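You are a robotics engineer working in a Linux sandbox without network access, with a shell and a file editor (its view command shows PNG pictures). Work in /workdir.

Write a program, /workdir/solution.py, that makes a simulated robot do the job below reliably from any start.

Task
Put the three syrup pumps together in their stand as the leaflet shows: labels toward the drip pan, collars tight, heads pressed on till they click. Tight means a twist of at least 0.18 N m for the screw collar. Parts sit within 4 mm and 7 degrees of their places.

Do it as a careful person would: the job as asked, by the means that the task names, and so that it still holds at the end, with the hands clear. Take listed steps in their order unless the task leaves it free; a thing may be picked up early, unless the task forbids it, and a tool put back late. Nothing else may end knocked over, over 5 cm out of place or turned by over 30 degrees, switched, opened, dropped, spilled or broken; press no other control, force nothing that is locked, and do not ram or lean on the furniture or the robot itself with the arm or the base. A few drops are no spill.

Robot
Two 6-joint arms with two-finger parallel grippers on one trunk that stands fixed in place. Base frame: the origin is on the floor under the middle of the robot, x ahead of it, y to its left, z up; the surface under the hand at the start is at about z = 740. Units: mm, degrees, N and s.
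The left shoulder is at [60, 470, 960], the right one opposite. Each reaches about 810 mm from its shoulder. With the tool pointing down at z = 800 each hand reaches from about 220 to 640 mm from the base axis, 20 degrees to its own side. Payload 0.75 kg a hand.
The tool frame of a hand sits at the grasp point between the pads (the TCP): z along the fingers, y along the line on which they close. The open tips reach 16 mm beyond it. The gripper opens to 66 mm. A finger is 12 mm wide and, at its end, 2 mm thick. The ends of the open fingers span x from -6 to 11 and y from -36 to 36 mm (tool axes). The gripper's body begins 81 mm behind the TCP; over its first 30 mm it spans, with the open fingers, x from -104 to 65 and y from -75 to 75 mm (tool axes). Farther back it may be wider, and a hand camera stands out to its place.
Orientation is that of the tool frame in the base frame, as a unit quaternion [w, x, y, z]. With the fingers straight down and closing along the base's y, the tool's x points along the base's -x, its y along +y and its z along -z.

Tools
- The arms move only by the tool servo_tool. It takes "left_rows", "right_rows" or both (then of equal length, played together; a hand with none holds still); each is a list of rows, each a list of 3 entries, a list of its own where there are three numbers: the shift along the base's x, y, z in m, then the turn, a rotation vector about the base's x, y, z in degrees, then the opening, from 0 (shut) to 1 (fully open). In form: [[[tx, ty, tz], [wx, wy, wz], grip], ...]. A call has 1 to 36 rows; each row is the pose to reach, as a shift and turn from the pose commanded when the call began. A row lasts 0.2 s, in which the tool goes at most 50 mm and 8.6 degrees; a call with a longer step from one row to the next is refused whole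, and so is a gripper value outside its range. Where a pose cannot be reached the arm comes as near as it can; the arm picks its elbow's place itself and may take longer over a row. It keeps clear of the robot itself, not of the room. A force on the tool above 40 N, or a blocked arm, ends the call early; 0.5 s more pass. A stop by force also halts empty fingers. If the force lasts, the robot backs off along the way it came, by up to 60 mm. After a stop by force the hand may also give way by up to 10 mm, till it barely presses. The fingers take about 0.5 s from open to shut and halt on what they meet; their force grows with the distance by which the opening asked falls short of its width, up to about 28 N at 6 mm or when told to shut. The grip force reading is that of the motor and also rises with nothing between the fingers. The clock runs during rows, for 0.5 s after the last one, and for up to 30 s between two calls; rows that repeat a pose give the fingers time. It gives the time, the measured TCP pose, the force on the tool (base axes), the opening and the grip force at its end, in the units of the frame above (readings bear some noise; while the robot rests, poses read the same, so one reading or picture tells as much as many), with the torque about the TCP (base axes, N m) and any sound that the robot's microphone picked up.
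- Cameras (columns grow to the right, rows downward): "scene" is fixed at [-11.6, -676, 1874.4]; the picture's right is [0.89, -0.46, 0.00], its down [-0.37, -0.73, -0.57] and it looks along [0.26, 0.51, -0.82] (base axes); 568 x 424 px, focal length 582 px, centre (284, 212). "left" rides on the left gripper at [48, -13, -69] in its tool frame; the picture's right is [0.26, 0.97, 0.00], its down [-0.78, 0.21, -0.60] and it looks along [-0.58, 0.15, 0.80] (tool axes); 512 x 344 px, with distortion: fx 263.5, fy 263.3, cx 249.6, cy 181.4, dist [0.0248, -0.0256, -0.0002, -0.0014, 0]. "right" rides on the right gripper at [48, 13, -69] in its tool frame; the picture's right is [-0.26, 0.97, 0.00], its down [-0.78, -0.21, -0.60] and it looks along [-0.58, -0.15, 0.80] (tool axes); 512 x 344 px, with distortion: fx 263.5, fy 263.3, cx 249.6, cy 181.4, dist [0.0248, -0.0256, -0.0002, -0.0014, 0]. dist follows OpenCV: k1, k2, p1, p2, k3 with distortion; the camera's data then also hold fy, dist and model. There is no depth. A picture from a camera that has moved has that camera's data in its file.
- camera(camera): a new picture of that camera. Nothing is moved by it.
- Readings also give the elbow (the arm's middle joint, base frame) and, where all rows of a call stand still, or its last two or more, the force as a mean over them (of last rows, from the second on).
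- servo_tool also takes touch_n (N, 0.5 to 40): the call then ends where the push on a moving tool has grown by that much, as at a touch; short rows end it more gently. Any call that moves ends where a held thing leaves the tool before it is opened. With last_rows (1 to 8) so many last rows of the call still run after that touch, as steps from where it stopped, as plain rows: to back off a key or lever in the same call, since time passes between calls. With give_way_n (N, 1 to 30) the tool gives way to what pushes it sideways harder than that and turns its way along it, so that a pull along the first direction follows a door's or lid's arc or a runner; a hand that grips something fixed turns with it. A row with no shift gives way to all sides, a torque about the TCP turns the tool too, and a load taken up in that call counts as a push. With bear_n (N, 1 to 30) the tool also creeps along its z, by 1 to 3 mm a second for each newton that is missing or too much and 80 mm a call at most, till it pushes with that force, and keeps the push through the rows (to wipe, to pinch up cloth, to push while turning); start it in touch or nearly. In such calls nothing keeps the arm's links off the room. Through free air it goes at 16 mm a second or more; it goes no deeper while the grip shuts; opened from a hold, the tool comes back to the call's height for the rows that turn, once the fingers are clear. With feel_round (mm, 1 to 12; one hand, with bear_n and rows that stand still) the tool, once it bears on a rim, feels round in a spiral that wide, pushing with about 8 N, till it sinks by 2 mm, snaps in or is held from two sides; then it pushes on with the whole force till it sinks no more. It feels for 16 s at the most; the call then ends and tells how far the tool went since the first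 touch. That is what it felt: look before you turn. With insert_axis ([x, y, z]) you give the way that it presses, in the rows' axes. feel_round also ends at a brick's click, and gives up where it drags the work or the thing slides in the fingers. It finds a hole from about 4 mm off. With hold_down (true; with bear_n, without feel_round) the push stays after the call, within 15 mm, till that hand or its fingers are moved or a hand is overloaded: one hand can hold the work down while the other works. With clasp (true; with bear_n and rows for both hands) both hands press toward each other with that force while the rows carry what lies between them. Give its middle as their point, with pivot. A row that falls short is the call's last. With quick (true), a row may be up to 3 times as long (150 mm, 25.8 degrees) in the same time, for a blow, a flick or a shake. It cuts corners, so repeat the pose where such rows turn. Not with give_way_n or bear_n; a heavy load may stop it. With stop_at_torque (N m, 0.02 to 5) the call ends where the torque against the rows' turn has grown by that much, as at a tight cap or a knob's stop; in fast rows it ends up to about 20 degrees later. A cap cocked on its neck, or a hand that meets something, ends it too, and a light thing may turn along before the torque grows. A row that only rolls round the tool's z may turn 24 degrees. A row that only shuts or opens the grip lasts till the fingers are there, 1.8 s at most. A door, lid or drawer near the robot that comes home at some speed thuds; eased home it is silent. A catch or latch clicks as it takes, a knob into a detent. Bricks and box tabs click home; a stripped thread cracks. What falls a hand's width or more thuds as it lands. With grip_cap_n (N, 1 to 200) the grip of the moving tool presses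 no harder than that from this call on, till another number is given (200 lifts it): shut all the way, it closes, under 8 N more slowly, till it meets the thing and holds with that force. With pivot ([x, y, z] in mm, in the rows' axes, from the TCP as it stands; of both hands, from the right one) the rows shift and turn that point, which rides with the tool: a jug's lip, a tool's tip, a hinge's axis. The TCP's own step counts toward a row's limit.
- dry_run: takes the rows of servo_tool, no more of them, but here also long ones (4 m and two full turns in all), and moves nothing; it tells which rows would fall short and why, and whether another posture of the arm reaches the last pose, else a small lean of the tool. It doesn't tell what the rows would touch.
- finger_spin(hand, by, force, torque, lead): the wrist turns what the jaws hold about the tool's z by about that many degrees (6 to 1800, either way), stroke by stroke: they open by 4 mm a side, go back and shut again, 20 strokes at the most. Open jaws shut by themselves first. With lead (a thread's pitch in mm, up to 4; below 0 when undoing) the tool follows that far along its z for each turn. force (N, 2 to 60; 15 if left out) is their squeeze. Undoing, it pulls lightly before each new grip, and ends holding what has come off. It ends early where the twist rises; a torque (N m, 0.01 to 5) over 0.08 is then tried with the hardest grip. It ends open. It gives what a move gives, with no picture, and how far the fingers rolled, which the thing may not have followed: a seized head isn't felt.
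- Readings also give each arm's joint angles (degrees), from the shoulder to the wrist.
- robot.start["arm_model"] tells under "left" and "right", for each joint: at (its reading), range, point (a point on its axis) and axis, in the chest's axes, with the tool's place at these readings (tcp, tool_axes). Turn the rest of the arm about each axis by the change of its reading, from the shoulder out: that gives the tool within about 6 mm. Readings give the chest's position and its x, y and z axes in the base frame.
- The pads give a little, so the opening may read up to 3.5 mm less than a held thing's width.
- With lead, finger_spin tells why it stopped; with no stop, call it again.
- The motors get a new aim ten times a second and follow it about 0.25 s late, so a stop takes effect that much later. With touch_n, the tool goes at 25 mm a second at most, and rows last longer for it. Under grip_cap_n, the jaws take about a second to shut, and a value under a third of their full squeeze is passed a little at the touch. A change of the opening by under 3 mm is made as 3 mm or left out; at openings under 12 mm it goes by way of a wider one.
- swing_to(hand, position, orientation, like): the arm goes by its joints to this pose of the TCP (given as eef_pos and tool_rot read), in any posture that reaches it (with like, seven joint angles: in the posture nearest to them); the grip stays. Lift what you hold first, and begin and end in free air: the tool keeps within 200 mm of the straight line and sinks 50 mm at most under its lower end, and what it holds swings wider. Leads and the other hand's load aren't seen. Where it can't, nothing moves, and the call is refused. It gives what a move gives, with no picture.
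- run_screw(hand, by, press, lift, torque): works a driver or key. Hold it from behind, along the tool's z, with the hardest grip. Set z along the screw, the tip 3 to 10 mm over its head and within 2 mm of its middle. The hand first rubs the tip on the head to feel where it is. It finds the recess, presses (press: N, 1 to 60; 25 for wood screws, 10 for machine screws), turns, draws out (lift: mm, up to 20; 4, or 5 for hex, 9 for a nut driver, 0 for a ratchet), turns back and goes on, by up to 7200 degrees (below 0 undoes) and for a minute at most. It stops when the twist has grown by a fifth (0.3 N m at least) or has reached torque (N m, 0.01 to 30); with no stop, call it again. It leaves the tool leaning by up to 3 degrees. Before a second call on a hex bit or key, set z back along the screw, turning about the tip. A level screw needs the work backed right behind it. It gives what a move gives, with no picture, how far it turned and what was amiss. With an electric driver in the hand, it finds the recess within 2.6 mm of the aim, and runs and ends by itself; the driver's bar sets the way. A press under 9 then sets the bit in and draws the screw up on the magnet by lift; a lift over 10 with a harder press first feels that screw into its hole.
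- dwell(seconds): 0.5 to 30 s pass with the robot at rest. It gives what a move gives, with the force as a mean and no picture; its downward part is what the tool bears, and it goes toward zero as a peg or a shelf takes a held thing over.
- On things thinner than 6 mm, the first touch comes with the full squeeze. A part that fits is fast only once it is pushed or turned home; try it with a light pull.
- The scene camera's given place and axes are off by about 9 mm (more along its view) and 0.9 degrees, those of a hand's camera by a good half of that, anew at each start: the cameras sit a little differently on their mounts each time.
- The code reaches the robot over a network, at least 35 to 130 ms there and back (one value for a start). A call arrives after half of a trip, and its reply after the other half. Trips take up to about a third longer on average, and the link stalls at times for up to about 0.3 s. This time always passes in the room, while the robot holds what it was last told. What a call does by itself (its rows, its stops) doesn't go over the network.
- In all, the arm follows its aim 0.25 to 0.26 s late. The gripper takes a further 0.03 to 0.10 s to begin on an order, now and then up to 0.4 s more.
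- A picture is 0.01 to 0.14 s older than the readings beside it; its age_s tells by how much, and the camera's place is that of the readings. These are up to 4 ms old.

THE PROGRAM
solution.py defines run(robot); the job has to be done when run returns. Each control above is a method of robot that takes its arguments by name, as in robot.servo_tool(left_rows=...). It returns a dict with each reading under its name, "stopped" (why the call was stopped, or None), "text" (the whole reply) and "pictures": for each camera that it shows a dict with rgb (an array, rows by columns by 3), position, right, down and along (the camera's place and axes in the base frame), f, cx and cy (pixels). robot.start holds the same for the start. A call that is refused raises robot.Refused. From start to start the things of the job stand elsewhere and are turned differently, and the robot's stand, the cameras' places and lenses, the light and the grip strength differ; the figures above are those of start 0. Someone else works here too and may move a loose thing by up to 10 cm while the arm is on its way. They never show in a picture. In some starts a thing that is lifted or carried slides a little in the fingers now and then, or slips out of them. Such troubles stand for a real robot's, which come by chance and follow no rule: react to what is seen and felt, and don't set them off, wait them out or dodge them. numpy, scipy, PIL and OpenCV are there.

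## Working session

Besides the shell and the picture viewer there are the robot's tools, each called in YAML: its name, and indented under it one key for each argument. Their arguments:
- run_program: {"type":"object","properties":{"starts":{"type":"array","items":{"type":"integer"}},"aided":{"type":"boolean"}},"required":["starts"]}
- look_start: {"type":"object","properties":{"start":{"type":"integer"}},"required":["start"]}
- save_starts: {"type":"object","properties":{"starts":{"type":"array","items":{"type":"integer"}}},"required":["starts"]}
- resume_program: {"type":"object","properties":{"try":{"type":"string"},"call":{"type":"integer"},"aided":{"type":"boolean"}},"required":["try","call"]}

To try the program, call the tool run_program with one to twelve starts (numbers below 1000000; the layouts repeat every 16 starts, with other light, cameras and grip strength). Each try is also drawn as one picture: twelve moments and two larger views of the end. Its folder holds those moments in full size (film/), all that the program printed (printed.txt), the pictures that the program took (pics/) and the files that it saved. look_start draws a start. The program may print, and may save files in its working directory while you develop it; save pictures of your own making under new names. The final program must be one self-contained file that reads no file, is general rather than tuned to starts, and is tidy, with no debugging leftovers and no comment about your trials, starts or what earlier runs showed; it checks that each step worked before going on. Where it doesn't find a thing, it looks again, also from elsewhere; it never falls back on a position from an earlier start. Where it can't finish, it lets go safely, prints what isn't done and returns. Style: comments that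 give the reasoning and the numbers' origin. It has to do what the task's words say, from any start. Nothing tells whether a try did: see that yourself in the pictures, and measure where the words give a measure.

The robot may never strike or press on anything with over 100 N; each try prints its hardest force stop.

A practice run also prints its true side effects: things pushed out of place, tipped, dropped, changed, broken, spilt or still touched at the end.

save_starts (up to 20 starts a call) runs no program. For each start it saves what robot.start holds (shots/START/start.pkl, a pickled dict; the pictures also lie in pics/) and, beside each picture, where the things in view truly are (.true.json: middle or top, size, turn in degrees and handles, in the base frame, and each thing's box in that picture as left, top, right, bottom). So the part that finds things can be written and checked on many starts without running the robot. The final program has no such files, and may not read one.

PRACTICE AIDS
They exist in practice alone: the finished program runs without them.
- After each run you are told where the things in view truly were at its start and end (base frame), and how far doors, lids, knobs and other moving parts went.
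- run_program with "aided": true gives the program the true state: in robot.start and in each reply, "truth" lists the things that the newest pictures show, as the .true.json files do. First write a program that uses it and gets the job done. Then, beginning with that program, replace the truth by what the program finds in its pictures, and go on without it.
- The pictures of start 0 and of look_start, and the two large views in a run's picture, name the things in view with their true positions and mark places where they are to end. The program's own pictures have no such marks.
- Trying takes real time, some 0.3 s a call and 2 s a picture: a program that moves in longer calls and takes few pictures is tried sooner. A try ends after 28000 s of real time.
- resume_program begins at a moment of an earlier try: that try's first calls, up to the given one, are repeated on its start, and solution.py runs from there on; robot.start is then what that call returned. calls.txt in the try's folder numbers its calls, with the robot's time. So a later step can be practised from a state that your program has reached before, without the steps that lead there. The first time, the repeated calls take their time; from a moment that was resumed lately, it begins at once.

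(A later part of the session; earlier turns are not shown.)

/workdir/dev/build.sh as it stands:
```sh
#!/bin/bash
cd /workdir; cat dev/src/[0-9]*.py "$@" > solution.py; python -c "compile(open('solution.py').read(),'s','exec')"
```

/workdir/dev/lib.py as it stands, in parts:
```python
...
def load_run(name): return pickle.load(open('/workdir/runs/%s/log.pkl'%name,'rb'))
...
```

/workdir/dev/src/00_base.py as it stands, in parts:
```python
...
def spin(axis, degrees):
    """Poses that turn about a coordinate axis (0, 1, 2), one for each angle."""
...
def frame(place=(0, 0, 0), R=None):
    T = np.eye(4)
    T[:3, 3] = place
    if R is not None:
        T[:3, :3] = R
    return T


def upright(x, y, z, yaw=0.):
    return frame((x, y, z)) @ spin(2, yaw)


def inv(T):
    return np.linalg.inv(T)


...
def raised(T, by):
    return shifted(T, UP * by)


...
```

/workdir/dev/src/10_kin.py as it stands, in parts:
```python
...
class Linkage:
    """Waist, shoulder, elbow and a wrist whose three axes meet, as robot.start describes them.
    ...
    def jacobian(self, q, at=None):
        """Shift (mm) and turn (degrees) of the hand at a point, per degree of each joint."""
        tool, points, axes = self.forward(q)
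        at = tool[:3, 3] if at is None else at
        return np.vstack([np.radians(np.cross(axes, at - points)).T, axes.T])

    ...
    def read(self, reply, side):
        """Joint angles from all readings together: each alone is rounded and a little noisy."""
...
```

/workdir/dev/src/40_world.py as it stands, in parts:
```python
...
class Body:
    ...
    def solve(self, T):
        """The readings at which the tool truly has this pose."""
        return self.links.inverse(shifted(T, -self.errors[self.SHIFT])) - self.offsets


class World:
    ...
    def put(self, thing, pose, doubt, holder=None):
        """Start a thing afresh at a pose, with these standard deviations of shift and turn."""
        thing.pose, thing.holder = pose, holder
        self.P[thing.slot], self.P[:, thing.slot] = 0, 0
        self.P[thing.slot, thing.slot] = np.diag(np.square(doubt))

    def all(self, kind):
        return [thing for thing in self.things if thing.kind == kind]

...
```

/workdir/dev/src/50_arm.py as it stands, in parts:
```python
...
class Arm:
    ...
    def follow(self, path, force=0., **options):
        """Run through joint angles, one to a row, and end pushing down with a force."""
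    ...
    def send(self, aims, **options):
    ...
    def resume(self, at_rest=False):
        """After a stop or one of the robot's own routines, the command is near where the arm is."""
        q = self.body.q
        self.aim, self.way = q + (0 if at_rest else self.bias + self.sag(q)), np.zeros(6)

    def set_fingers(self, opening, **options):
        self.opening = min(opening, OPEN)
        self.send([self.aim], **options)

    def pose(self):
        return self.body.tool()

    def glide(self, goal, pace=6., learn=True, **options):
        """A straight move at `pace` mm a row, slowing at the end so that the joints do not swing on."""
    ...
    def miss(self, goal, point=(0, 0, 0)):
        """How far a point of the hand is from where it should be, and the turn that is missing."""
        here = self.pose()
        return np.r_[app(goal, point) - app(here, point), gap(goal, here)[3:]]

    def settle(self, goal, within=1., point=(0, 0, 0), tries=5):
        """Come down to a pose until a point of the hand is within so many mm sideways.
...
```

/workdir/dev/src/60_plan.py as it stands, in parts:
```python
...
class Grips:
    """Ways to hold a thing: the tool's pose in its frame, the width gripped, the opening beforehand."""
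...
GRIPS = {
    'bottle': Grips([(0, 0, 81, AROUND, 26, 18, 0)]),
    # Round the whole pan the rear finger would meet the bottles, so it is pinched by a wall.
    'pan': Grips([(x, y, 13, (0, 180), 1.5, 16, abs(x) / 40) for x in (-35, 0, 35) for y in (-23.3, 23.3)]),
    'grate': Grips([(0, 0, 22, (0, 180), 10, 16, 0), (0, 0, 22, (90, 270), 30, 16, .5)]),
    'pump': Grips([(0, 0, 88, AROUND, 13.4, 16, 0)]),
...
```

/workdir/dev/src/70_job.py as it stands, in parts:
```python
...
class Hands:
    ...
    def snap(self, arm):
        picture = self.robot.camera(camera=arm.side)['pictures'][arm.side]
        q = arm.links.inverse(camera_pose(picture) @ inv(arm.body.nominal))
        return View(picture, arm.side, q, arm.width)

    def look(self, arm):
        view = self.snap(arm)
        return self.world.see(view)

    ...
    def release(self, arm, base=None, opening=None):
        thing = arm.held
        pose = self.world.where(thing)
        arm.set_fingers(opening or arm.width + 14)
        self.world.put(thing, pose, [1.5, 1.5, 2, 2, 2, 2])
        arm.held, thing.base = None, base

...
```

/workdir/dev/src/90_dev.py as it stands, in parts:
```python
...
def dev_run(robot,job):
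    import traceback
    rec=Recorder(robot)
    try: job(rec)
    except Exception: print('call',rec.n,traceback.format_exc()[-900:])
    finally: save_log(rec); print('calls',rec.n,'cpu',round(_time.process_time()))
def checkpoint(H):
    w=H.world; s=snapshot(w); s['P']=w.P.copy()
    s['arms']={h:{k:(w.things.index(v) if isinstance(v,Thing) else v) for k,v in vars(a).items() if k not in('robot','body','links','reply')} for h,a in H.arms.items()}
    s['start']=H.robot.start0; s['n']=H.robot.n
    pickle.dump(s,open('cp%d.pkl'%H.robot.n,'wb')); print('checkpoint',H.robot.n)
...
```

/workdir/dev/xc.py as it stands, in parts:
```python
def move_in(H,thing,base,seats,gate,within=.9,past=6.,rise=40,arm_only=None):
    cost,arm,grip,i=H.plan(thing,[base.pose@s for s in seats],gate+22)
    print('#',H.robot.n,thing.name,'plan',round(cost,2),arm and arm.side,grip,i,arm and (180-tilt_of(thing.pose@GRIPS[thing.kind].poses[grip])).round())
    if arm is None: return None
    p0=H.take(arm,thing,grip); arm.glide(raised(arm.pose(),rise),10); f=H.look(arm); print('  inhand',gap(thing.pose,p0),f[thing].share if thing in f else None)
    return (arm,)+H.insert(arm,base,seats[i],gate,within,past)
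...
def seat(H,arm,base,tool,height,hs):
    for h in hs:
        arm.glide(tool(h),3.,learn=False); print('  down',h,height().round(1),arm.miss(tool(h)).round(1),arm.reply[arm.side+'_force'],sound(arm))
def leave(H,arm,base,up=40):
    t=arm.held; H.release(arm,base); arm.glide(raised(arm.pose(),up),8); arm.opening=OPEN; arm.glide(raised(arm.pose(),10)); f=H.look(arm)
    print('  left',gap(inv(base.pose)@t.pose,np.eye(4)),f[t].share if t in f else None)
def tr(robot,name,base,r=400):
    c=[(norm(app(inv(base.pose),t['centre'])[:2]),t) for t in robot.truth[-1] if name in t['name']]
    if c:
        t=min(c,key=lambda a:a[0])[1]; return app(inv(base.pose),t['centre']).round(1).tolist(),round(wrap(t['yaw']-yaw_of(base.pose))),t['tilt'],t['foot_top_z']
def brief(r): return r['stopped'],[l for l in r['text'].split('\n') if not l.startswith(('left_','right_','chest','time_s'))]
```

View /workdir/runs/020_start7/film.png

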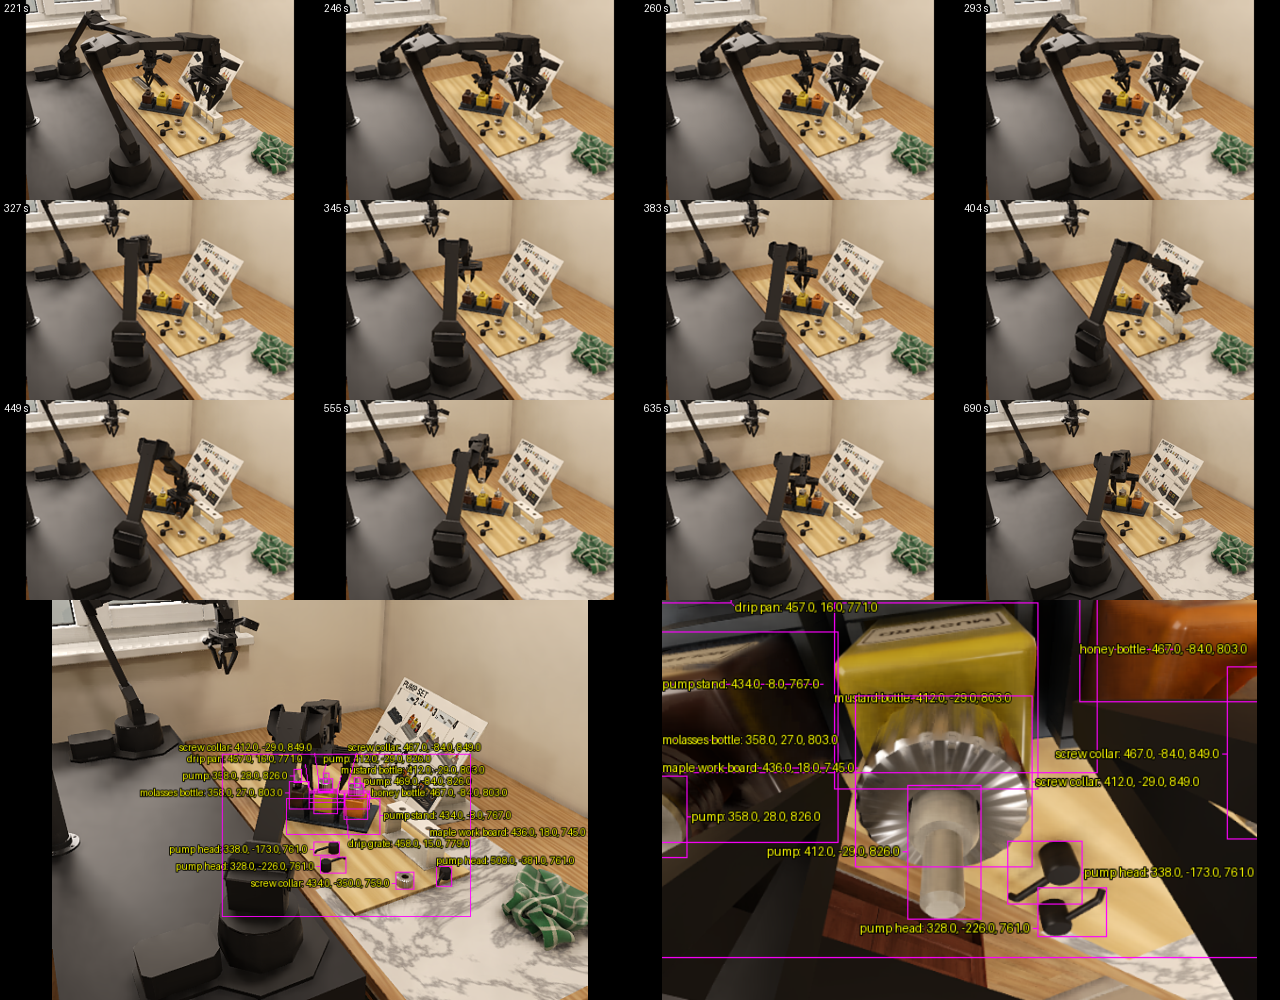

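```bash
cd /workdir; cat > dev/x2.py <<'E'
def job(robot):
    H=resume(robot,'/workdir/runs/020_start7/cp259.pkl'); w=H.world; stand=w.all('stand')[0]
    B={t.name:t for t in w.all('bottle')}; b=B['honey']; arm=H.arms['right']; c=arm.held
    arm.glide(arm.pose(),learn=False); H.release(arm,b,48); arm.glide(raised(arm.pose(),3))
    z=83.
    def tool(q5,z):
        T=b.pose@frame((0,0,z+11))@spin(1,180)@frame((-.5,0,-8)); q=arm.body.solve(T); return T@spin(2,q5-q[5])
    for k in range(3):
        arm.follow(np.linspace(arm.body.q,arm.body.solve(tool(-160,z+3)),8)); print('settled',arm.settle(tool(-160,z),.8))
        arm.set_fingers(0,grip_cap_n=10); out=[]
        for a in range(-160,160,32):
            z-=3*32/360; arm.follow([arm.body.solve(tool(x,z-2)) for x in np.linspace(a,a+32,7)[1:]])
            out.append((round(arm.reply['right_moment'][2],2),round(arm.aim[5]-arm.body.q[5],1),round((inv(b.pose)@arm.pose())[2,3]-19,1)))
            if brief(arm.reply)[1]: print(brief(arm.reply))
            if k==2 or a==128: H.snap(arm); print('   ',tr(robot,'collar',b),tr(robot,'honey',stand),arm.reply['right_finger_force'],arm.width)
        print([tuple(map(float,o)) for o in out]); arm.set_fingers(48); checkpoint(H)
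def run(robot): dev_run(robot,job)
E
dev/build.sh dev/xc.py dev/x2.py
```

```text
(no output)
```

resume_program:
  try: "020_start7"
  call: 259
  aided: true

```text
start 7: the program ran to its end; ended at 597 s after 64 calls; force stops 0; side effects: pump collar0 is still touched; picture: runs/021_start7/film.png
truly, at the start (base frame, mm): pump stand middle [433.0, -8.0, 767.0], turned 135.0 degrees; honey bottle middle [297.0, 410.0, 795.0], turned -89.0 degrees; pump middle [528.0, -196.0, 812.0], turned -89.0 degrees; mustard bottle middle [338.0, 277.0, 795.0], turned -150.0 degrees; pump middle [529.0, -246.0, 812.0], turned -89.0 degrees; molasses bottle middle [366.0, 365.0, 795.0], turned 101.0 degrees; pump middle [529.0, -296.0, 812.0], turned -89.0 degrees; drip pan middle [433.0, 288.0, 760.0], turned -89.0 degrees; drip grate middle [560.0, 297.0, 764.0], turned -96.0 degrees; screw collar middle [413.0, -185.0, 759.0], turned -155.0 degrees; pump head middle [338.0, -173.0, 761.0], turned -89.0 degrees; screw collar middle [379.0, -272.0, 759.0], turned -90.0 degrees; pump head middle [328.0, -226.0, 761.0], turned 93.0 degrees; screw collar middle [434.0, -350.0, 759.0], turned -134.0 degrees; pump head middle [508.0, -381.0, 761.0], turned -58.0 degrees; pump drainer middle [529.0, -246.0, 792.0], turned -89.0 degrees
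truly, at the end (base frame, mm): pump stand middle [434.0, -8.0, 767.0], turned 135.0 degrees; honey bottle middle [468.0, -86.0, 805.0], turned 135.0 degrees; mustard bottle middle [412.0, -29.0, 803.0], turned 135.0 degrees; pump middle [412.0, -30.0, 826.0], turned -76.0 degrees; molasses bottle middle [358.0, 27.0, 803.0], turned 135.0 degrees; pump middle [470.0, -87.0, 827.0], turned -66.0 degrees; drip pan middle [457.0, 16.0, 771.0], turned -45.0 degrees; drip grate middle [458.0, 15.0, 779.0], turned -45.0 degrees; screw collar middle [471.0, -88.0, 845.0], turned -143.0 degrees; pump head middle [338.0, -173.0, 761.0], turned -89.0 degrees; screw collar middle [379.0, -272.0, 759.0], turned -90.0 degrees; pump head middle [328.0, -226.0, 761.0], turned 93.0 degrees; screw collar middle [434.0, -350.0, 759.0], turned -134.0 degrees; pump head middle [508.0, -381.0, 761.0], turned -58.0 degrees; maple work board middle [436.0, 18.0, 745.0], turned -89.0 degrees; pump drainer middle [528.0, -249.0, 792.0], turned -90.0 degrees
None, ["right joints allow a turn about the tool's z of: [40.0, -300.0]"])
(None, ["right joints allow a turn about the tool's z of: [10.0, -330.0]"])
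    ([-1.1, 1.2, 87.7], -179, 2, [836.0, 855.0]) ([-79.0, 30.5, 53.9], -2, 2, [758.0, 850.0]) 8.1 34.7
[(0.11, 0.5, 80.1), (0.16, 1.0, 75.8), (0.13, 1.1, 75.5), (0.12, 1.1, 75.1), (0.11, 0.8, 74.6), (0.11, 0.5, 74.1), (0.08, 0.2, 74.8), (0.17, 0.2, 75.2), (0.14, 0.1, 74.7), (0.11, -0.0, 74.3)]
checkpoint 301
settled True
(None, ["right joints allow a turn about the tool's z of: [300.0, -40.0]"])
    ([-0.4, 0.5, 86.7], 150, 1, [836.0, 854.0]) ([-79.0, 30.5, 52.9], -2, 1, [758.0, 849.0]) 7.9 35.8
(None, ["right joints allow a turn about the tool's z of: [270.0, -70.0]"])
    ([0.2, -0.2, 85.7], 119, 0, [835.0, 853.0]) ([-78.3, 29.8, 52.9], -2, 0, [758.0, 848.0]) 8.4 36.0
(None, ["right joints allow a turn about the tool's z of: [240.0, -110.0]"])
    ([-0.5, -0.9, 85.7], 88, 0, [835.0, 853.0]) ([-78.3, 29.8, 52.9], -1, 0, [758.0, 848.0]) 8.4 35.8
(None, ["right joints allow a turn about the tool's z of: [200.0, -140.0]"])
    ([0.2, -0.2, 85.7], 83, 0, [835.0, 853.0]) ([-78.3, 29.8, 52.9], -2, 0, [758.0, 848.0]) 9.0 35.5
(None, ["right joints allow a turn about the tool's z of: [170.0, -170.0]"])
    ([-0.6, -5.2, 86.7], 83, 4, [835.0, 856.0]) ([-79.0, 27.7, 53.9], 0, 4, [758.0, 851.0]) 8.7 33.8
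(None, ["right joints allow a turn about the tool's z of: [140.0, -200.0]"])
    ([-0.5, -5.2, 87.7], 81, 4, [835.0, 856.0]) ([-79.0, 27.7, 54.9], 0, 4, [758.0, 852.0]) 8.4 33.0
(None, ["right joints allow a turn about the tool's z of: [110.0, -240.0]"])
    ([-5.5, -4.4, 88.8], 82, 6, [835.0, 858.0]) ([-80.4, 27.7, 55.9], 0, 6, [758.0, 854.0]) 7.4 29.0
call 323 Traceback (most recent call last):
  File "solution.py", line 1200, in dev_run
    try: job(rec)
         ~~~^^^^^
  File "solution.py", line 1248, in job
    z-=3*32/360; arm.follow([arm.body.solve(tool(x,z-2)) for x in np.linspace(a,a+32,7)[1:]])
                 ~~~~~~~~~~^^^^^^^^^^^^^^^^^^^^^^^^^^^^^^^^^^^^^^^^^^^^^^^^^^^^^^^^^^^^^^^^^^
  File "solution.py", line 826, in follow
    self.send(aims[i:i + 36], **options)
    ~~~~~~~~~^^^^^^^^^^^^^^^^^^^^^^^^^^^
  File "solution.py", line 1166, in send
    try: _send(s,aims,**k)
         ~~~~~^^^^^^^^^^^^
  File "solution.py", line 837, in send
    raise Trouble(stopped)
<run_path>.Trouble: stopped in row 6 (right hand): the held thing left the tool; the commanded pose is now the measured one

calls 323 cpu 1
```

```bash
cd /workdir; python - <<'E'
exec(open('/workdir/dev/lib.py').read())
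log=load_run('021_start7')
for s in log['sent'][-9:]: print(s[0],s[2]-s[3],s[5],s[6])
E
cat > dev/x2.py <<'E'
def job(robot):
    H=resume(robot,'/workdir/runs/021_start7/cp301.pkl'); w=H.world; stand=w.all('stand')[0]
    B={t.name:t for t in w.all('bottle')}; b=B['honey']; arm=H.arms['right']
    def tool(q5,z):
        T=b.pose@frame((0,0,z+11))@spin(1,180)@frame((-.5,0,-8)); q=arm.body.solve(T); return T@spin(2,q5-q[5])
    arm.follow(np.linspace(arm.body.q,arm.body.solve(tool(-160,81)),8)); print('settled',arm.settle(tool(-160,78),.8))
    arm.way[:]=0; arm.follow([arm.body.q]); arm.set_fingers(0,grip_cap_n=200); print('m',arm.miss(tool(-160,78)))
    def roll(by,step,**k):
        n=int(np.ceil(abs(by)/step)); aims=[arm.aim+[0,0,0,0,0,by*(i+1)/n] for i in range(n)]
        try: arm.send(aims,**k)
        except Trouble as e: print(e)
        return (round(arm.body.q[5],1),round(arm.aim[5]-arm.body.q[5],1),arm.reply['right_moment'][2])
    def show(o): H.snap(arm); print([tuple(map(float,x)) for x in o],tr(robot,'collar',b),tr(robot,'honey',stand),tr(robot,'stand',stand)[:2],arm.reply['right_finger_force'],arm.width,brief(arm.reply)[1][1:])
    show([roll(20,4) for i in range(3)])
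    for k in range(12):
        show([roll(1.5,1.5) for i in range(5)])
        if 'crack' in arm.reply['text']: break
def run(robot): dev_run(robot,job)
E
dev/build.sh dev/xc.py dev/x2.py
```

```text
308 [-0.29 -1.98  3.37  0.33 -3.69 -0.59] [0.2, 0.6, 1.6] [0.05, 0.0, -0.03]
309 [ 0.12 -3.13  2.83 -0.45 -3.4   0.75] [9.6, 9.2, -2.0] [-0.07, 0.12, 0.15]
311 [ 0.56 -1.48  1.83 -0.88 -2.6   1.05] [4.8, 4.0, 4.7] [-0.16, 0.13, 0.12]
313 [ 0.65 -1.25  1.05 -1.08 -1.75  1.45] [5.1, 4.1, 3.1] [-0.08, 0.1, 0.15]
315 [ 0.52 -0.84 -0.43 -0.88 -0.28  1.27] [6.4, 4.6, 1.6] [-0.02, -0.01, 0.26]
317 [ 0.29 -0.23 -1.4  -0.37  0.3   0.96] [-2.9, -3.5, 0.7] [0.02, -0.11, 0.14]
319 [-0.26  0.02 -1.7   0.03  0.53  0.24] [-3.5, -2.7, -0.3] [0.04, -0.01, 0.1]
321 [-1.21  0.01 -1.24  0.28  0.11  0.16] [-8.4, -3.8, -0.3] [0.07, -0.07, 0.16]
323 [-2.09 -0.29 -0.08  0.07 -0.47  1.89] [-0.9, 0.2, -0.3] [0.04, -0.08, -0.03]
```

resume_program:
  try: "021_start7"
  call: 301
  aided: true

```text
start 7: the program ran to its end; ended at 628 s after 81 calls; force stops 0; side effects: pump collar0 is still touched; picture: runs/022_start7/film.png
truly, at the start (base frame, mm): pump stand middle [433.0, -8.0, 767.0], turned 135.0 degrees; honey bottle middle [297.0, 410.0, 795.0], turned -89.0 degrees; pump middle [528.0, -196.0, 812.0], turned -89.0 degrees; mustard bottle middle [338.0, 277.0, 795.0], turned -150.0 degrees; pump middle [529.0, -246.0, 812.0], turned -89.0 degrees; molasses bottle middle [366.0, 365.0, 795.0], turned 101.0 degrees; pump middle [529.0, -296.0, 812.0], turned -89.0 degrees; drip pan middle [433.0, 288.0, 760.0], turned -89.0 degrees; drip grate middle [560.0, 297.0, 764.0], turned -96.0 degrees; screw collar middle [413.0, -185.0, 759.0], turned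 -155.0 degrees; pump head middle [338.0, -173.0, 761.0], turned -89.0 degrees; screw collar middle [379.0, -272.0, 759.0], turned -90.0 degrees; pump head middle [328.0, -226.0, 761.0], turned 93.0 degrees; screw collar middle [434.0, -350.0, 759.0], turned -134.0 degrees; pump head middle [508.0, -381.0, 761.0], turned -58.0 degrees; pump drainer middle [529.0, -246.0, 792.0], turned -89.0 degrees
truly, at the end (base frame, mm): pump stand middle [441.0, -2.0, 767.0], turned 138.0 degrees; honey bottle middle [479.0, -75.0, 804.0], turned 138.0 degrees; mustard bottle middle [420.0, -24.0, 803.0], turned 137.0 degrees; pump middle [419.0, -25.0, 826.0], turned -73.0 degrees; molasses bottle middle [363.0, 29.0, 803.0], turned 138.0 degrees; drip pan middle [463.0, 23.0, 771.0], turned -43.0 degrees; drip grate middle [464.0, 22.0, 779.0], turned -42.0 degrees; screw collar middle [481.0, -73.0, 845.0], turned -142.0 degrees; pump head middle [338.0, -172.0, 761.0], turned -89.0 degrees; screw collar middle [379.0, -272.0, 759.0], turned -90.0 degrees; pump head middle [329.0, -226.0, 761.0], turned 93.0 degrees; screw collar middle [434.0, -349.0, 759.0], turned -134.0 degrees; pump head middle [508.0, -381.0, 761.0], turned -58.0 degrees; maple work board middle [436.0, 19.0, 745.0], turned -89.0 degrees; pump drainer middle [528.0, -248.0, 792.0], turned -90.0 degrees; pump leaflet middle [737.0, 24.0, 873.0], turned -97.0 degrees
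) 26.2 34.7 []
[(-84.6, 0.9, 0.14), (-83.4, 1.2, 0.17), (-81.8, 1.1, 0.14), (-80.3, 1.1, 0.16), (-78.6, 0.9, 0.12)] ([0.2, -0.2, 85.7], 97, 0, [835.0, 853.0]) ([-78.3, 29.8, 52.9], -2, 0, [758.0, 848.0]) ([-1.1, -0.1, 16.8], 0) 26.3 34.7 []
[(-77.4, 1.2, 0.12), (-75.5, 0.8, 0.12), (-74.5, 1.3, 0.13), (-73.0, 1.3, 0.18), (-71.4, 1.3, 0.12)] ([0.2, -0.2, 85.7], 90, 0, [835.0, 853.0]) ([-78.3, 29.8, 52.9], -2, 0, [758.0, 848.0]) ([-1.1, -0.1, 16.8], 0) 26.2 34.7 []
[(-69.9, 1.3, 0.17), (-68.5, 1.4, 0.2), (-67.2, 1.6, 0.21), (-65.5, 1.4, 0.26), (-64.2, 1.6, 0.31)] ([-0.5, -0.9, 85.7], 83, 0, [835.0, 853.0]) ([-78.3, 29.8, 52.9], -2, 0, [758.0, 848.0]) ([-1.1, -0.1, 16.8], 0) 26.7 34.7 []
[(-62.9, 1.7, 0.39), (-61.3, 1.7, 0.46), (-59.7, 1.6, 0.42), (-58.5, 1.8, 0.45), (-56.9, 1.7, 0.42)] ([-0.5, -0.9, 85.7], 79, 0, [835.0, 853.0]) ([-78.3, 29.8, 52.9], -2, 0, [758.0, 848.0]) ([-0.4, -0.8, 16.8], 0) 26.7 35.0 []
[(-54.9, 1.3, 0.24), (-53.1, 1.0, 0.17), (-52.2, 1.5, 0.21), (-50.5, 1.3, 0.29), (-49.0, 1.4, 0.28)] ([0.2, -1.6, 85.7], 79, 1, [835.0, 854.0]) ([-78.3, 28.4, 53.9], -2, 1, [758.0, 849.0]) ([-0.4, -0.8, 16.8], 0) 24.1 33.9 []
[(-47.6, 1.5, 0.32), (-46.2, 1.6, 0.33), (-44.7, 1.5, 0.38), (-43.2, 1.5, 0.25), (-41.7, 1.6, 0.38)] ([0.2, -3.1, 86.7], 79, 2, [835.0, 854.0]) ([-78.3, 28.4, 53.9], -1, 2, [758.0, 850.0]) ([-0.4, -0.8, 16.8], 0) 23.2 33.8 []
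[(-40.2, 1.5, 0.19), (-37.8, 0.6, -0.01), (-36.8, 1.1, 0.09), (-35.3, 1.1, 0.16), (-33.9, 1.2, 0.19)] ([-0.6, -6.6, 86.7], 80, 4, [835.0, 856.0]) ([-78.3, 27.0, 54.9], 0, 4, [758.0, 851.0]) ([-0.4, -0.8, 16.8], 0) 21.6 30.6 []
[(-32.4, 1.2, 0.16), (-30.8, 1.1, 0.28), (-29.2, 1.0, 0.15), (-28.2, 1.5, 0.29), (-26.7, 1.5, 0.48)] ([0.1, -7.3, 86.7], 80, 5, [835.0, 856.0]) ([-79.0, 26.3, 54.9], 0, 5, [758.0, 852.0]) ([-0.4, -0.8, 16.8], 0) 23.7 29.1 []
stopped in row 1 (right hand): the held thing left the tool; the commanded pose is now the measured one
[(-25.4, 1.7, 0.44), (-23.7, 1.6, 0.36), (-21.4, 0.7, 0.24), (-20.4, 1.2, 0.28), (-19.3, 0.0, -0.1)] ([-0.8, -17.9, 87.7], 82, 4, [835.0, 856.0]) ([-80.3, 15.0, 54.9], 3, 4, [758.0, 852.0]) ([-1.7, -9.3, 16.8], 3) 21.1 0.0 ['stopped in row 1 (right hand): the held thing left the tool; the commanded pose is now the measured one']
[(-18.7, 0.9, 0.09), (-16.9, 0.6, 0.07), (-15.4, 0.6, 0.1), (-13.9, 0.6, 0.09), (-12.7, 0.9, 0.12)] ([-2.2, -17.9, 86.7], 82, 4, [835.0, 855.0]) ([-80.3, 15.0, 53.9], 3, 4, [758.0, 851.0]) ([-1.7, -9.3, 16.8], 3) 21.1 0.0 []
calls 382 cpu 1
```

```bash
cd /workdir; cat >> dev/xc.py <<'E'
def brief(r): return r['stopped'],[l for l in r['text'].split('\n') if not l.startswith(('left_','right_','left j','right j','chest','time_s'))]
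E
cat > dev/x2.py <<'E'
def job(robot):
    H=resume(robot,'/workdir/runs/021_start7/cp301.pkl'); w=H.world; stand=w.all('stand')[0]
    B={t.name:t for t in w.all('bottle')}; b=B['honey']; arm=H.arms['right']
    def tool(q5,z):
        T=b.pose@frame((0,0,z+11))@spin(1,180)@frame((-.5,0,-8)); q=arm.body.solve(T); return T@spin(2,q5-q[5])
    arm.follow(np.linspace(arm.body.q,arm.body.solve(tool(-160,81)),8)); arm.settle(tool(-160,78),.8)
    arm.way[:]=0; arm.follow([arm.body.q]); arm.set_fingers(0,grip_cap_n=200)
    def roll(by,step,**k):
        n=int(np.ceil(abs(by)/step)); aims=[arm.aim+[0,0,0,0,0,by*(i+1)/n] for i in range(n)]
        a0=arm.aim.copy()
        try: arm.send(aims,**k)
        except Trouble as e: print(e); arm.aim=np.r_[a0[:5],arm.body.q[5]]
        return (round(arm.body.q[5],1),round(arm.aim[5]-arm.body.q[5],1),arm.reply['right_moment'][2])
    def show(o): H.snap(arm); print([tuple(map(float,x)) for x in o],tr(robot,'collar',b),tr(robot,'honey',stand),arm.reply['right_finger_force'],arm.width)
    show([roll(20,3,stop_at_torque=.12)]); show([roll(100,3,stop_at_torque=.12)]); show([roll(1.5,1.5) for i in range(4)])
    arm.set_fingers(50); arm.glide(raised(arm.pose(),50),8); w.put(w.all('collar')[0],b.pose@frame((0,0,77)),[1]*6); H.look(arm); checkpoint(H)
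    GRIPS['head']=Grips([(0, 0, 13, [a + b for a in (90, 270) for b in range(-35, 36, 14)], 24.6, 16, 0)],(0,10))
    h=w.all('head')[0]
    arm,tool,height=move_in(H,h,b,[upright(0,0,112,0)],10,.7,5,rise=40); checkpoint(H)
    for d in (2,0,-3,-6,-9,-12,-15,-18,-21,-24,-27):
        seat(H,arm,b,tool,height,(d,)); H.snap(arm); print('     ',brief(arm.reply),tr(robot,'head',b))
        if 'click' in arm.reply['text']: break
    arm.glide(arm.pose(),learn=False); leave(H,arm,b); print(tr(robot,'head',b),tr(robot,'pump',b))
def run(robot): dev_run(robot,job)
E
dev/build.sh dev/xc.py dev/x2.py
```

```text
(no output)
```

resume_program:
  try: "021_start7"
  call: 301
  aided: true

```text
start 7: the program ran to its end; ended at 712 s after 96 calls; force stops 0; side effects: none; picture: runs/023_start7/film.png
truly, at the start (base frame, mm): pump stand middle [433.0, -8.0, 767.0], turned 135.0 degrees; honey bottle middle [297.0, 410.0, 795.0], turned -89.0 degrees; pump middle [528.0, -196.0, 812.0], turned -89.0 degrees; mustard bottle middle [338.0, 277.0, 795.0], turned -150.0 degrees; pump middle [529.0, -246.0, 812.0], turned -89.0 degrees; molasses bottle middle [366.0, 365.0, 795.0], turned 101.0 degrees; pump middle [529.0, -296.0, 812.0], turned -89.0 degrees; drip pan middle [433.0, 288.0, 760.0], turned -89.0 degrees; drip grate middle [560.0, 297.0, 764.0], turned -96.0 degrees; screw collar middle [413.0, -185.0, 759.0], turned -155.0 degrees; pump head middle [338.0, -173.0, 761.0], turned -89.0 degrees; screw collar middle [379.0, -272.0, 759.0], turned -90.0 degrees; pump head middle [328.0, -226.0, 761.0], turned 93.0 degrees; screw collar middle [434.0, -350.0, 759.0], turned -134.0 degrees; pump head middle [508.0, -381.0, 761.0],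 turned -58.0 degrees; pump drainer middle [529.0, -246.0, 792.0], turned -89.0 degrees
truly, at the end (base frame, mm): pump stand middle [434.0, -7.0, 767.0], turned 135.0 degrees; honey bottle middle [468.0, -84.0, 803.0], turned 135.0 degrees; pump middle [359.0, 28.0, 826.0], turned -46.0 degrees; mustard bottle middle [412.0, -29.0, 803.0], turned 135.0 degrees; pump middle [412.0, -30.0, 826.0], turned -76.0 degrees; molasses bottle middle [358.0, 27.0, 803.0], turned 135.0 degrees; pump middle [468.0, -83.0, 826.0], turned -65.0 degrees; drip pan middle [457.0, 17.0, 771.0], turned -45.0 degrees; drip grate middle [459.0, 16.0, 779.0], turned -45.0 degrees; screw collar middle [468.0, -84.0, 844.0], turned -142.0 degrees; pump head middle [482.0, -69.0, 881.0], turned 136.0 degrees; screw collar middle [379.0, -272.0, 759.0], turned -90.0 degrees; pump head middle [328.0, -226.0, 761.0], turned 93.0 degrees; screw collar middle [434.0, -350.0, 759.0], turned -134.0 degrees; pump head middle [508.0, -381.0, 761.0], turned -58.0 degrees; maple work board middle [436.0, 18.0, 745.0], turned -89.0 degrees
-54.9, 1.7, 0.35)] ([0.2, -0.2, 85.7], 80, 0, [835.0, 853.0]) ([-78.3, 29.8, 52.9], -2, 0, [758.0, 848.0]) 27.2 35.4
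checkpoint 320
# 320 head plan 1.47 right 15 0 10.0
  width 23.4 24.6 [ 0.8  0.3 -0.4  0.1 -0.2  0. ]
  inhand [ 0.62  0.34 -0.75  0.12  0.42 -0.36] 0.9841836
  try (0, 0) False [ 0.1 -1.1 -1. ] [ 0.9 -1.8 -3.3 -0.4 -0.   0.4] h 8.3 [-3.0, -1.1, 3.0]
  try (0, 0) True [-0.3 -0.3 -0.9] [-1.3 -1.2 -5.7 -0.5  0.5 -0.1] h 10.7 [0.1, 0.4, 7.0]
  try (1, 0) True [ 0.1 -0.4  0.8] [-0.9 -0.4 -3.5 -0.2  0.3 -0.1] h 8.5 [-3.2, -2.3, 2.9]
  try (-1, 0) True [-0.2 -0.3 -0.5] [-1.2 -0.4 -5.4 -0.2  0.4  0. ] h 10.4 [-2.0, -1.1, 6.3]
  try (0, 1) True [-0.2  0.1  0.7] [-1.4 -1.7 -5.4 -0.6  0.2  0.3] h 10.4 [0.9, 1.3, 6.0]
  try (0, -1) False [1.3 0.5 1. ] [-0.4 -1.  -2.4 -0.4  0.1  0.2] h 7.4 [1.2, 2.3, 5.7]
checkpoint 370
  down 2 5.4 [-0.9 -1.5 -3.4 -0.4  0.3  0.2] [-0.8, 1.4, 6.0] []
      (None, []) ([0.3, -21.5, 128.7], -1, 2, [875.0, 899.0])
  down 0 5.0 [-0.7 -1.2 -5.  -0.3  0.4  0.2] [-3.0, -1.7, 5.3] []
      (None, []) ([0.3, -20.1, 127.7], 0, 2, [874.0, 898.0])
  down -3 4.8 [-1.5 -2.4 -7.8 -0.7  0.8  0.1] [2.8, 2.9, 10.6] []
      (None, []) ([0.3, -21.5, 127.7], 0, 2, [874.0, 899.0])
  down -6 4.4 [ -1.6  -2.4 -10.4  -0.8   0.8   0.2] [0.7, 2.4, 12.5] []
      (None, []) ([0.3, -22.9, 127.7], 0, 2, [874.0, 898.0])
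  down -9 4.4 [ -1.9  -2.7 -13.4  -1.1   1.    0.1] [0.4, 0.5, 12.7] []
      (None, []) ([0.3, -22.9, 127.7], -1, 2, [873.0, 898.0])
  down -12 -0.1 [ -2.5  -2.4 -11.9  -1.1   1.1   0.1] [-1.1, -0.2, 11.4] ['heard: snap']
      (None, ['heard: snap']) ([0.2, -22.9, 122.7], 0, 1, [869.0, 893.0])
  down -15 -0.3 [ -2.2  -2.  -14.7  -1.    1.2   0.2] [-5.0, -3.5, 11.4] []
      (None, []) ([-0.5, -22.2, 122.7], 0, 1, [869.0, 892.0])
  down -18 -0.7 [ -2.8  -2.5 -17.3  -1.4   1.2   0.2] [-0.9, -0.5, 17.0] []
      (None, []) ([0.2, -22.9, 122.7], -1, 1, [869.0, 892.0])
  down -21 -0.5 [ -3.7  -3.4 -20.6  -1.5   1.7  -0.1] [-3.7, -5.5, 17.6] []
      (None, []) ([0.2, -24.3, 122.7], 0, 1, [869.0, 892.0])
  down -24 -0.3 [ -4.6  -4.5 -23.7  -1.8   1.9   0.2] [-5.9, -7.6, 17.5] []
      (None, []) ([0.2, -25.7, 122.7], -1, 1, [869.0, 892.0])
  down -27 -0.2 [ -5.5  -5.3 -26.8  -2.1   2.3  -0. ] [-4.9, -6.3, 18.4] []
      (None, []) ([0.2, -27.1, 122.7], 0, 2, [869.0, 892.0])
  left [  0.3   -2.97 110.31  -2.48  -0.34   0.75] 0.9812254
([0.3, -21.4, 122.7], 0, 1, [869.0, 892.0]) ([-0.0, -1.5, 67.7], 159, 0, [772.0, 880.0])
calls 397 cpu 2
```

```bash
cd /workdir; python - <<'E'
exec(open('/workdir/dev/lib.py').read())
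X=[];Y=[]
for name in ('023_start7','022_start7','020_start7','019_start7','016_start7'):
    log=load_run(name)
    for n,side,aim,q,wd,F,M,st in log['sent']:
        k=Linkage(log['start'],side); J=k.jacobian(q); tau=np.degrees(J[:3]).T@np.array(F)*1e-3+J[3:].T@np.array(M)
        X.append((name,side,aim-q,tau))
for name,side in (('023_start7','right'),('022_start7','right'),('016_start7','left')):
    D=np.array([np.r_[x[2],x[3]] for x in X if x[0]==name and x[1]==side]); D=D[-28:] if name[:3]=='023' else D
    print(name,[ (round(-np.degrees(np.polyfit(D[:,j],D[:,6+j],1)[0])),round(np.corrcoef(D[:,j],D[:,6+j])[0,1],2)) for j in range(6)])
log=load_run('023_start7')
for n,side,aim,q,wd,F,M,st in log['sent'][-17:-3]:
    k=Linkage(log['start'],side); J=k.jacobian(q); print(n,aim-q,np.degrees(J[:3]).T@np.array(F)*1e-3+J[3:].T@np.array(M),np.degrees(J[2]).round())
E
ls shots | head -30; python - <<'E'
import json,glob
print(glob.glob('/workdir/shots/3/pics/*'))
E
```

```text
023_start7 [(72, np.float64(-0.63)), (198, np.float64(-0.92)), (220, np.float64(-0.79)), (32, np.float64(-0.46)), (51, np.float64(-0.28)), (9, np.float64(-0.89))]
022_start7 [(45, np.float64(-0.61)), (-12, np.float64(0.12)), (33, np.float64(-0.39)), (-9, np.float64(0.39)), (-34, np.float64(0.42)), (11, np.float64(-0.74))]
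016_start7 [(16, np.float64(-0.4)), (60, np.float64(-0.61)), (8, np.float64(-0.12)), (0, np.float64(0.03)), (-5, np.float64(0.11)), (2, np.float64(-0.43))]
369 [-0.07  0.06 -0.97 -0.69  0.73  0.9 ] [-0.29 -0.5   0.47 -0.08  0.66 -0.08] [   0. -558. -325.   -6.  -31.    0.]
370 [-0.06  0.27 -0.84 -0.74  0.91  0.6 ] [ 0.54 -3.29 -2.45  0.17 -0.62 -0.05] [   0. -560. -327.   -6.  -33.    0.]
371 [-0.11  0.23 -0.58 -0.64  0.8   0.04] [ 0.85 -3.33 -2.01  0.32 -0.23  0.04] [   0. -560. -327.   -6.  -33.    0.]
373 [-0.16  0.42 -0.63 -0.47  0.69 -0.01] [ 0.46 -2.81 -0.91  0.19  0.42  0.  ] [   0. -560. -326.   -7.  -33.    0.]
375 [-0.18  0.65 -0.55 -0.22  0.91  0.02] [ 0.03 -6.07 -4.4  -0.03 -1.03  0.08] [   0. -561. -328.   -7.  -35.    0.]
377 [-0.14  0.85 -0.43 -0.32  0.69  0.04] [ 0.68 -6.92 -4.44  0.2  -0.64  0.04] [   0. -561. -328.   -7.  -36.    0.]
379 [-0.12  1.18 -0.48 -0.4   0.74  0.13] [ 0.03 -6.99 -4.16 -0.02 -0.41  0.02] [   0. -562. -329.   -6.  -37.    0.]
381 [-0.09  1.14 -0.71 -0.54  1.1   0.11] [ 0.29 -6.26 -3.41  0.07 -0.15  0.05] [   0. -562. -329.   -7.  -37.    0.]
383 [-0.11  1.4  -0.62 -0.44  0.73  0.06] [ 0.44 -6.01 -2.16  0.12  0.73  0.04] [   0. -562. -328.   -7.  -37.    0.]
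385 [-0.02  1.59 -0.49 -0.48  0.7   0.22] [ 0.06 -9.3  -5.14 -0.09 -0.26  0.06] [   0. -562. -329.   -6.  -38.    0.]
387 [ 0.35  1.85 -0.39 -0.44  0.79  0.34] [-0.88 -9.25 -3.87 -0.35  0.8   0.02] [   0. -564. -331.   -7.  -39.    0.]
389 [ 0.34  1.98 -0.06 -0.21  0.65  0.57] [-0.82 -9.23 -3.26 -0.46  1.16 -0.07] [   0. -565. -332.   -7.  -41.    0.]
391 [ 0.35  2.26 -0.03 -0.22  0.83  0.23] [-0.77 -9.87 -4.02 -0.39  0.78  0.03] [   0. -566. -333.   -7.  -42.    0.]
393 [ 0.39  0.09 -0.9  -0.35  0.8   0.15] [-0.7  -3.18 -1.76 -0.17 -0.05  0.06] [   0. -566. -334.   -7.  -42.    0.]
0
1
10
11
12
13
14
15
2
3
4
5
6
7
8
9
['/workdir/shots/3/pics/000_scene.png', '/workdir/shots/3/pics/000_left.json', '/workdir/shots/3/pics/000_left.png', '/workdir/shots/3/pics/000_scene.json', '/workdir/shots/3/pics/000_scene.true.json', '/workdir/shots/3/pics/000_right.true.json', '/workdir/shots/3/pics/000_right.png', '/workdir/shots/3/pics/000_left.true.json', '/workdir/shots/3/pics/000_right.json']
```

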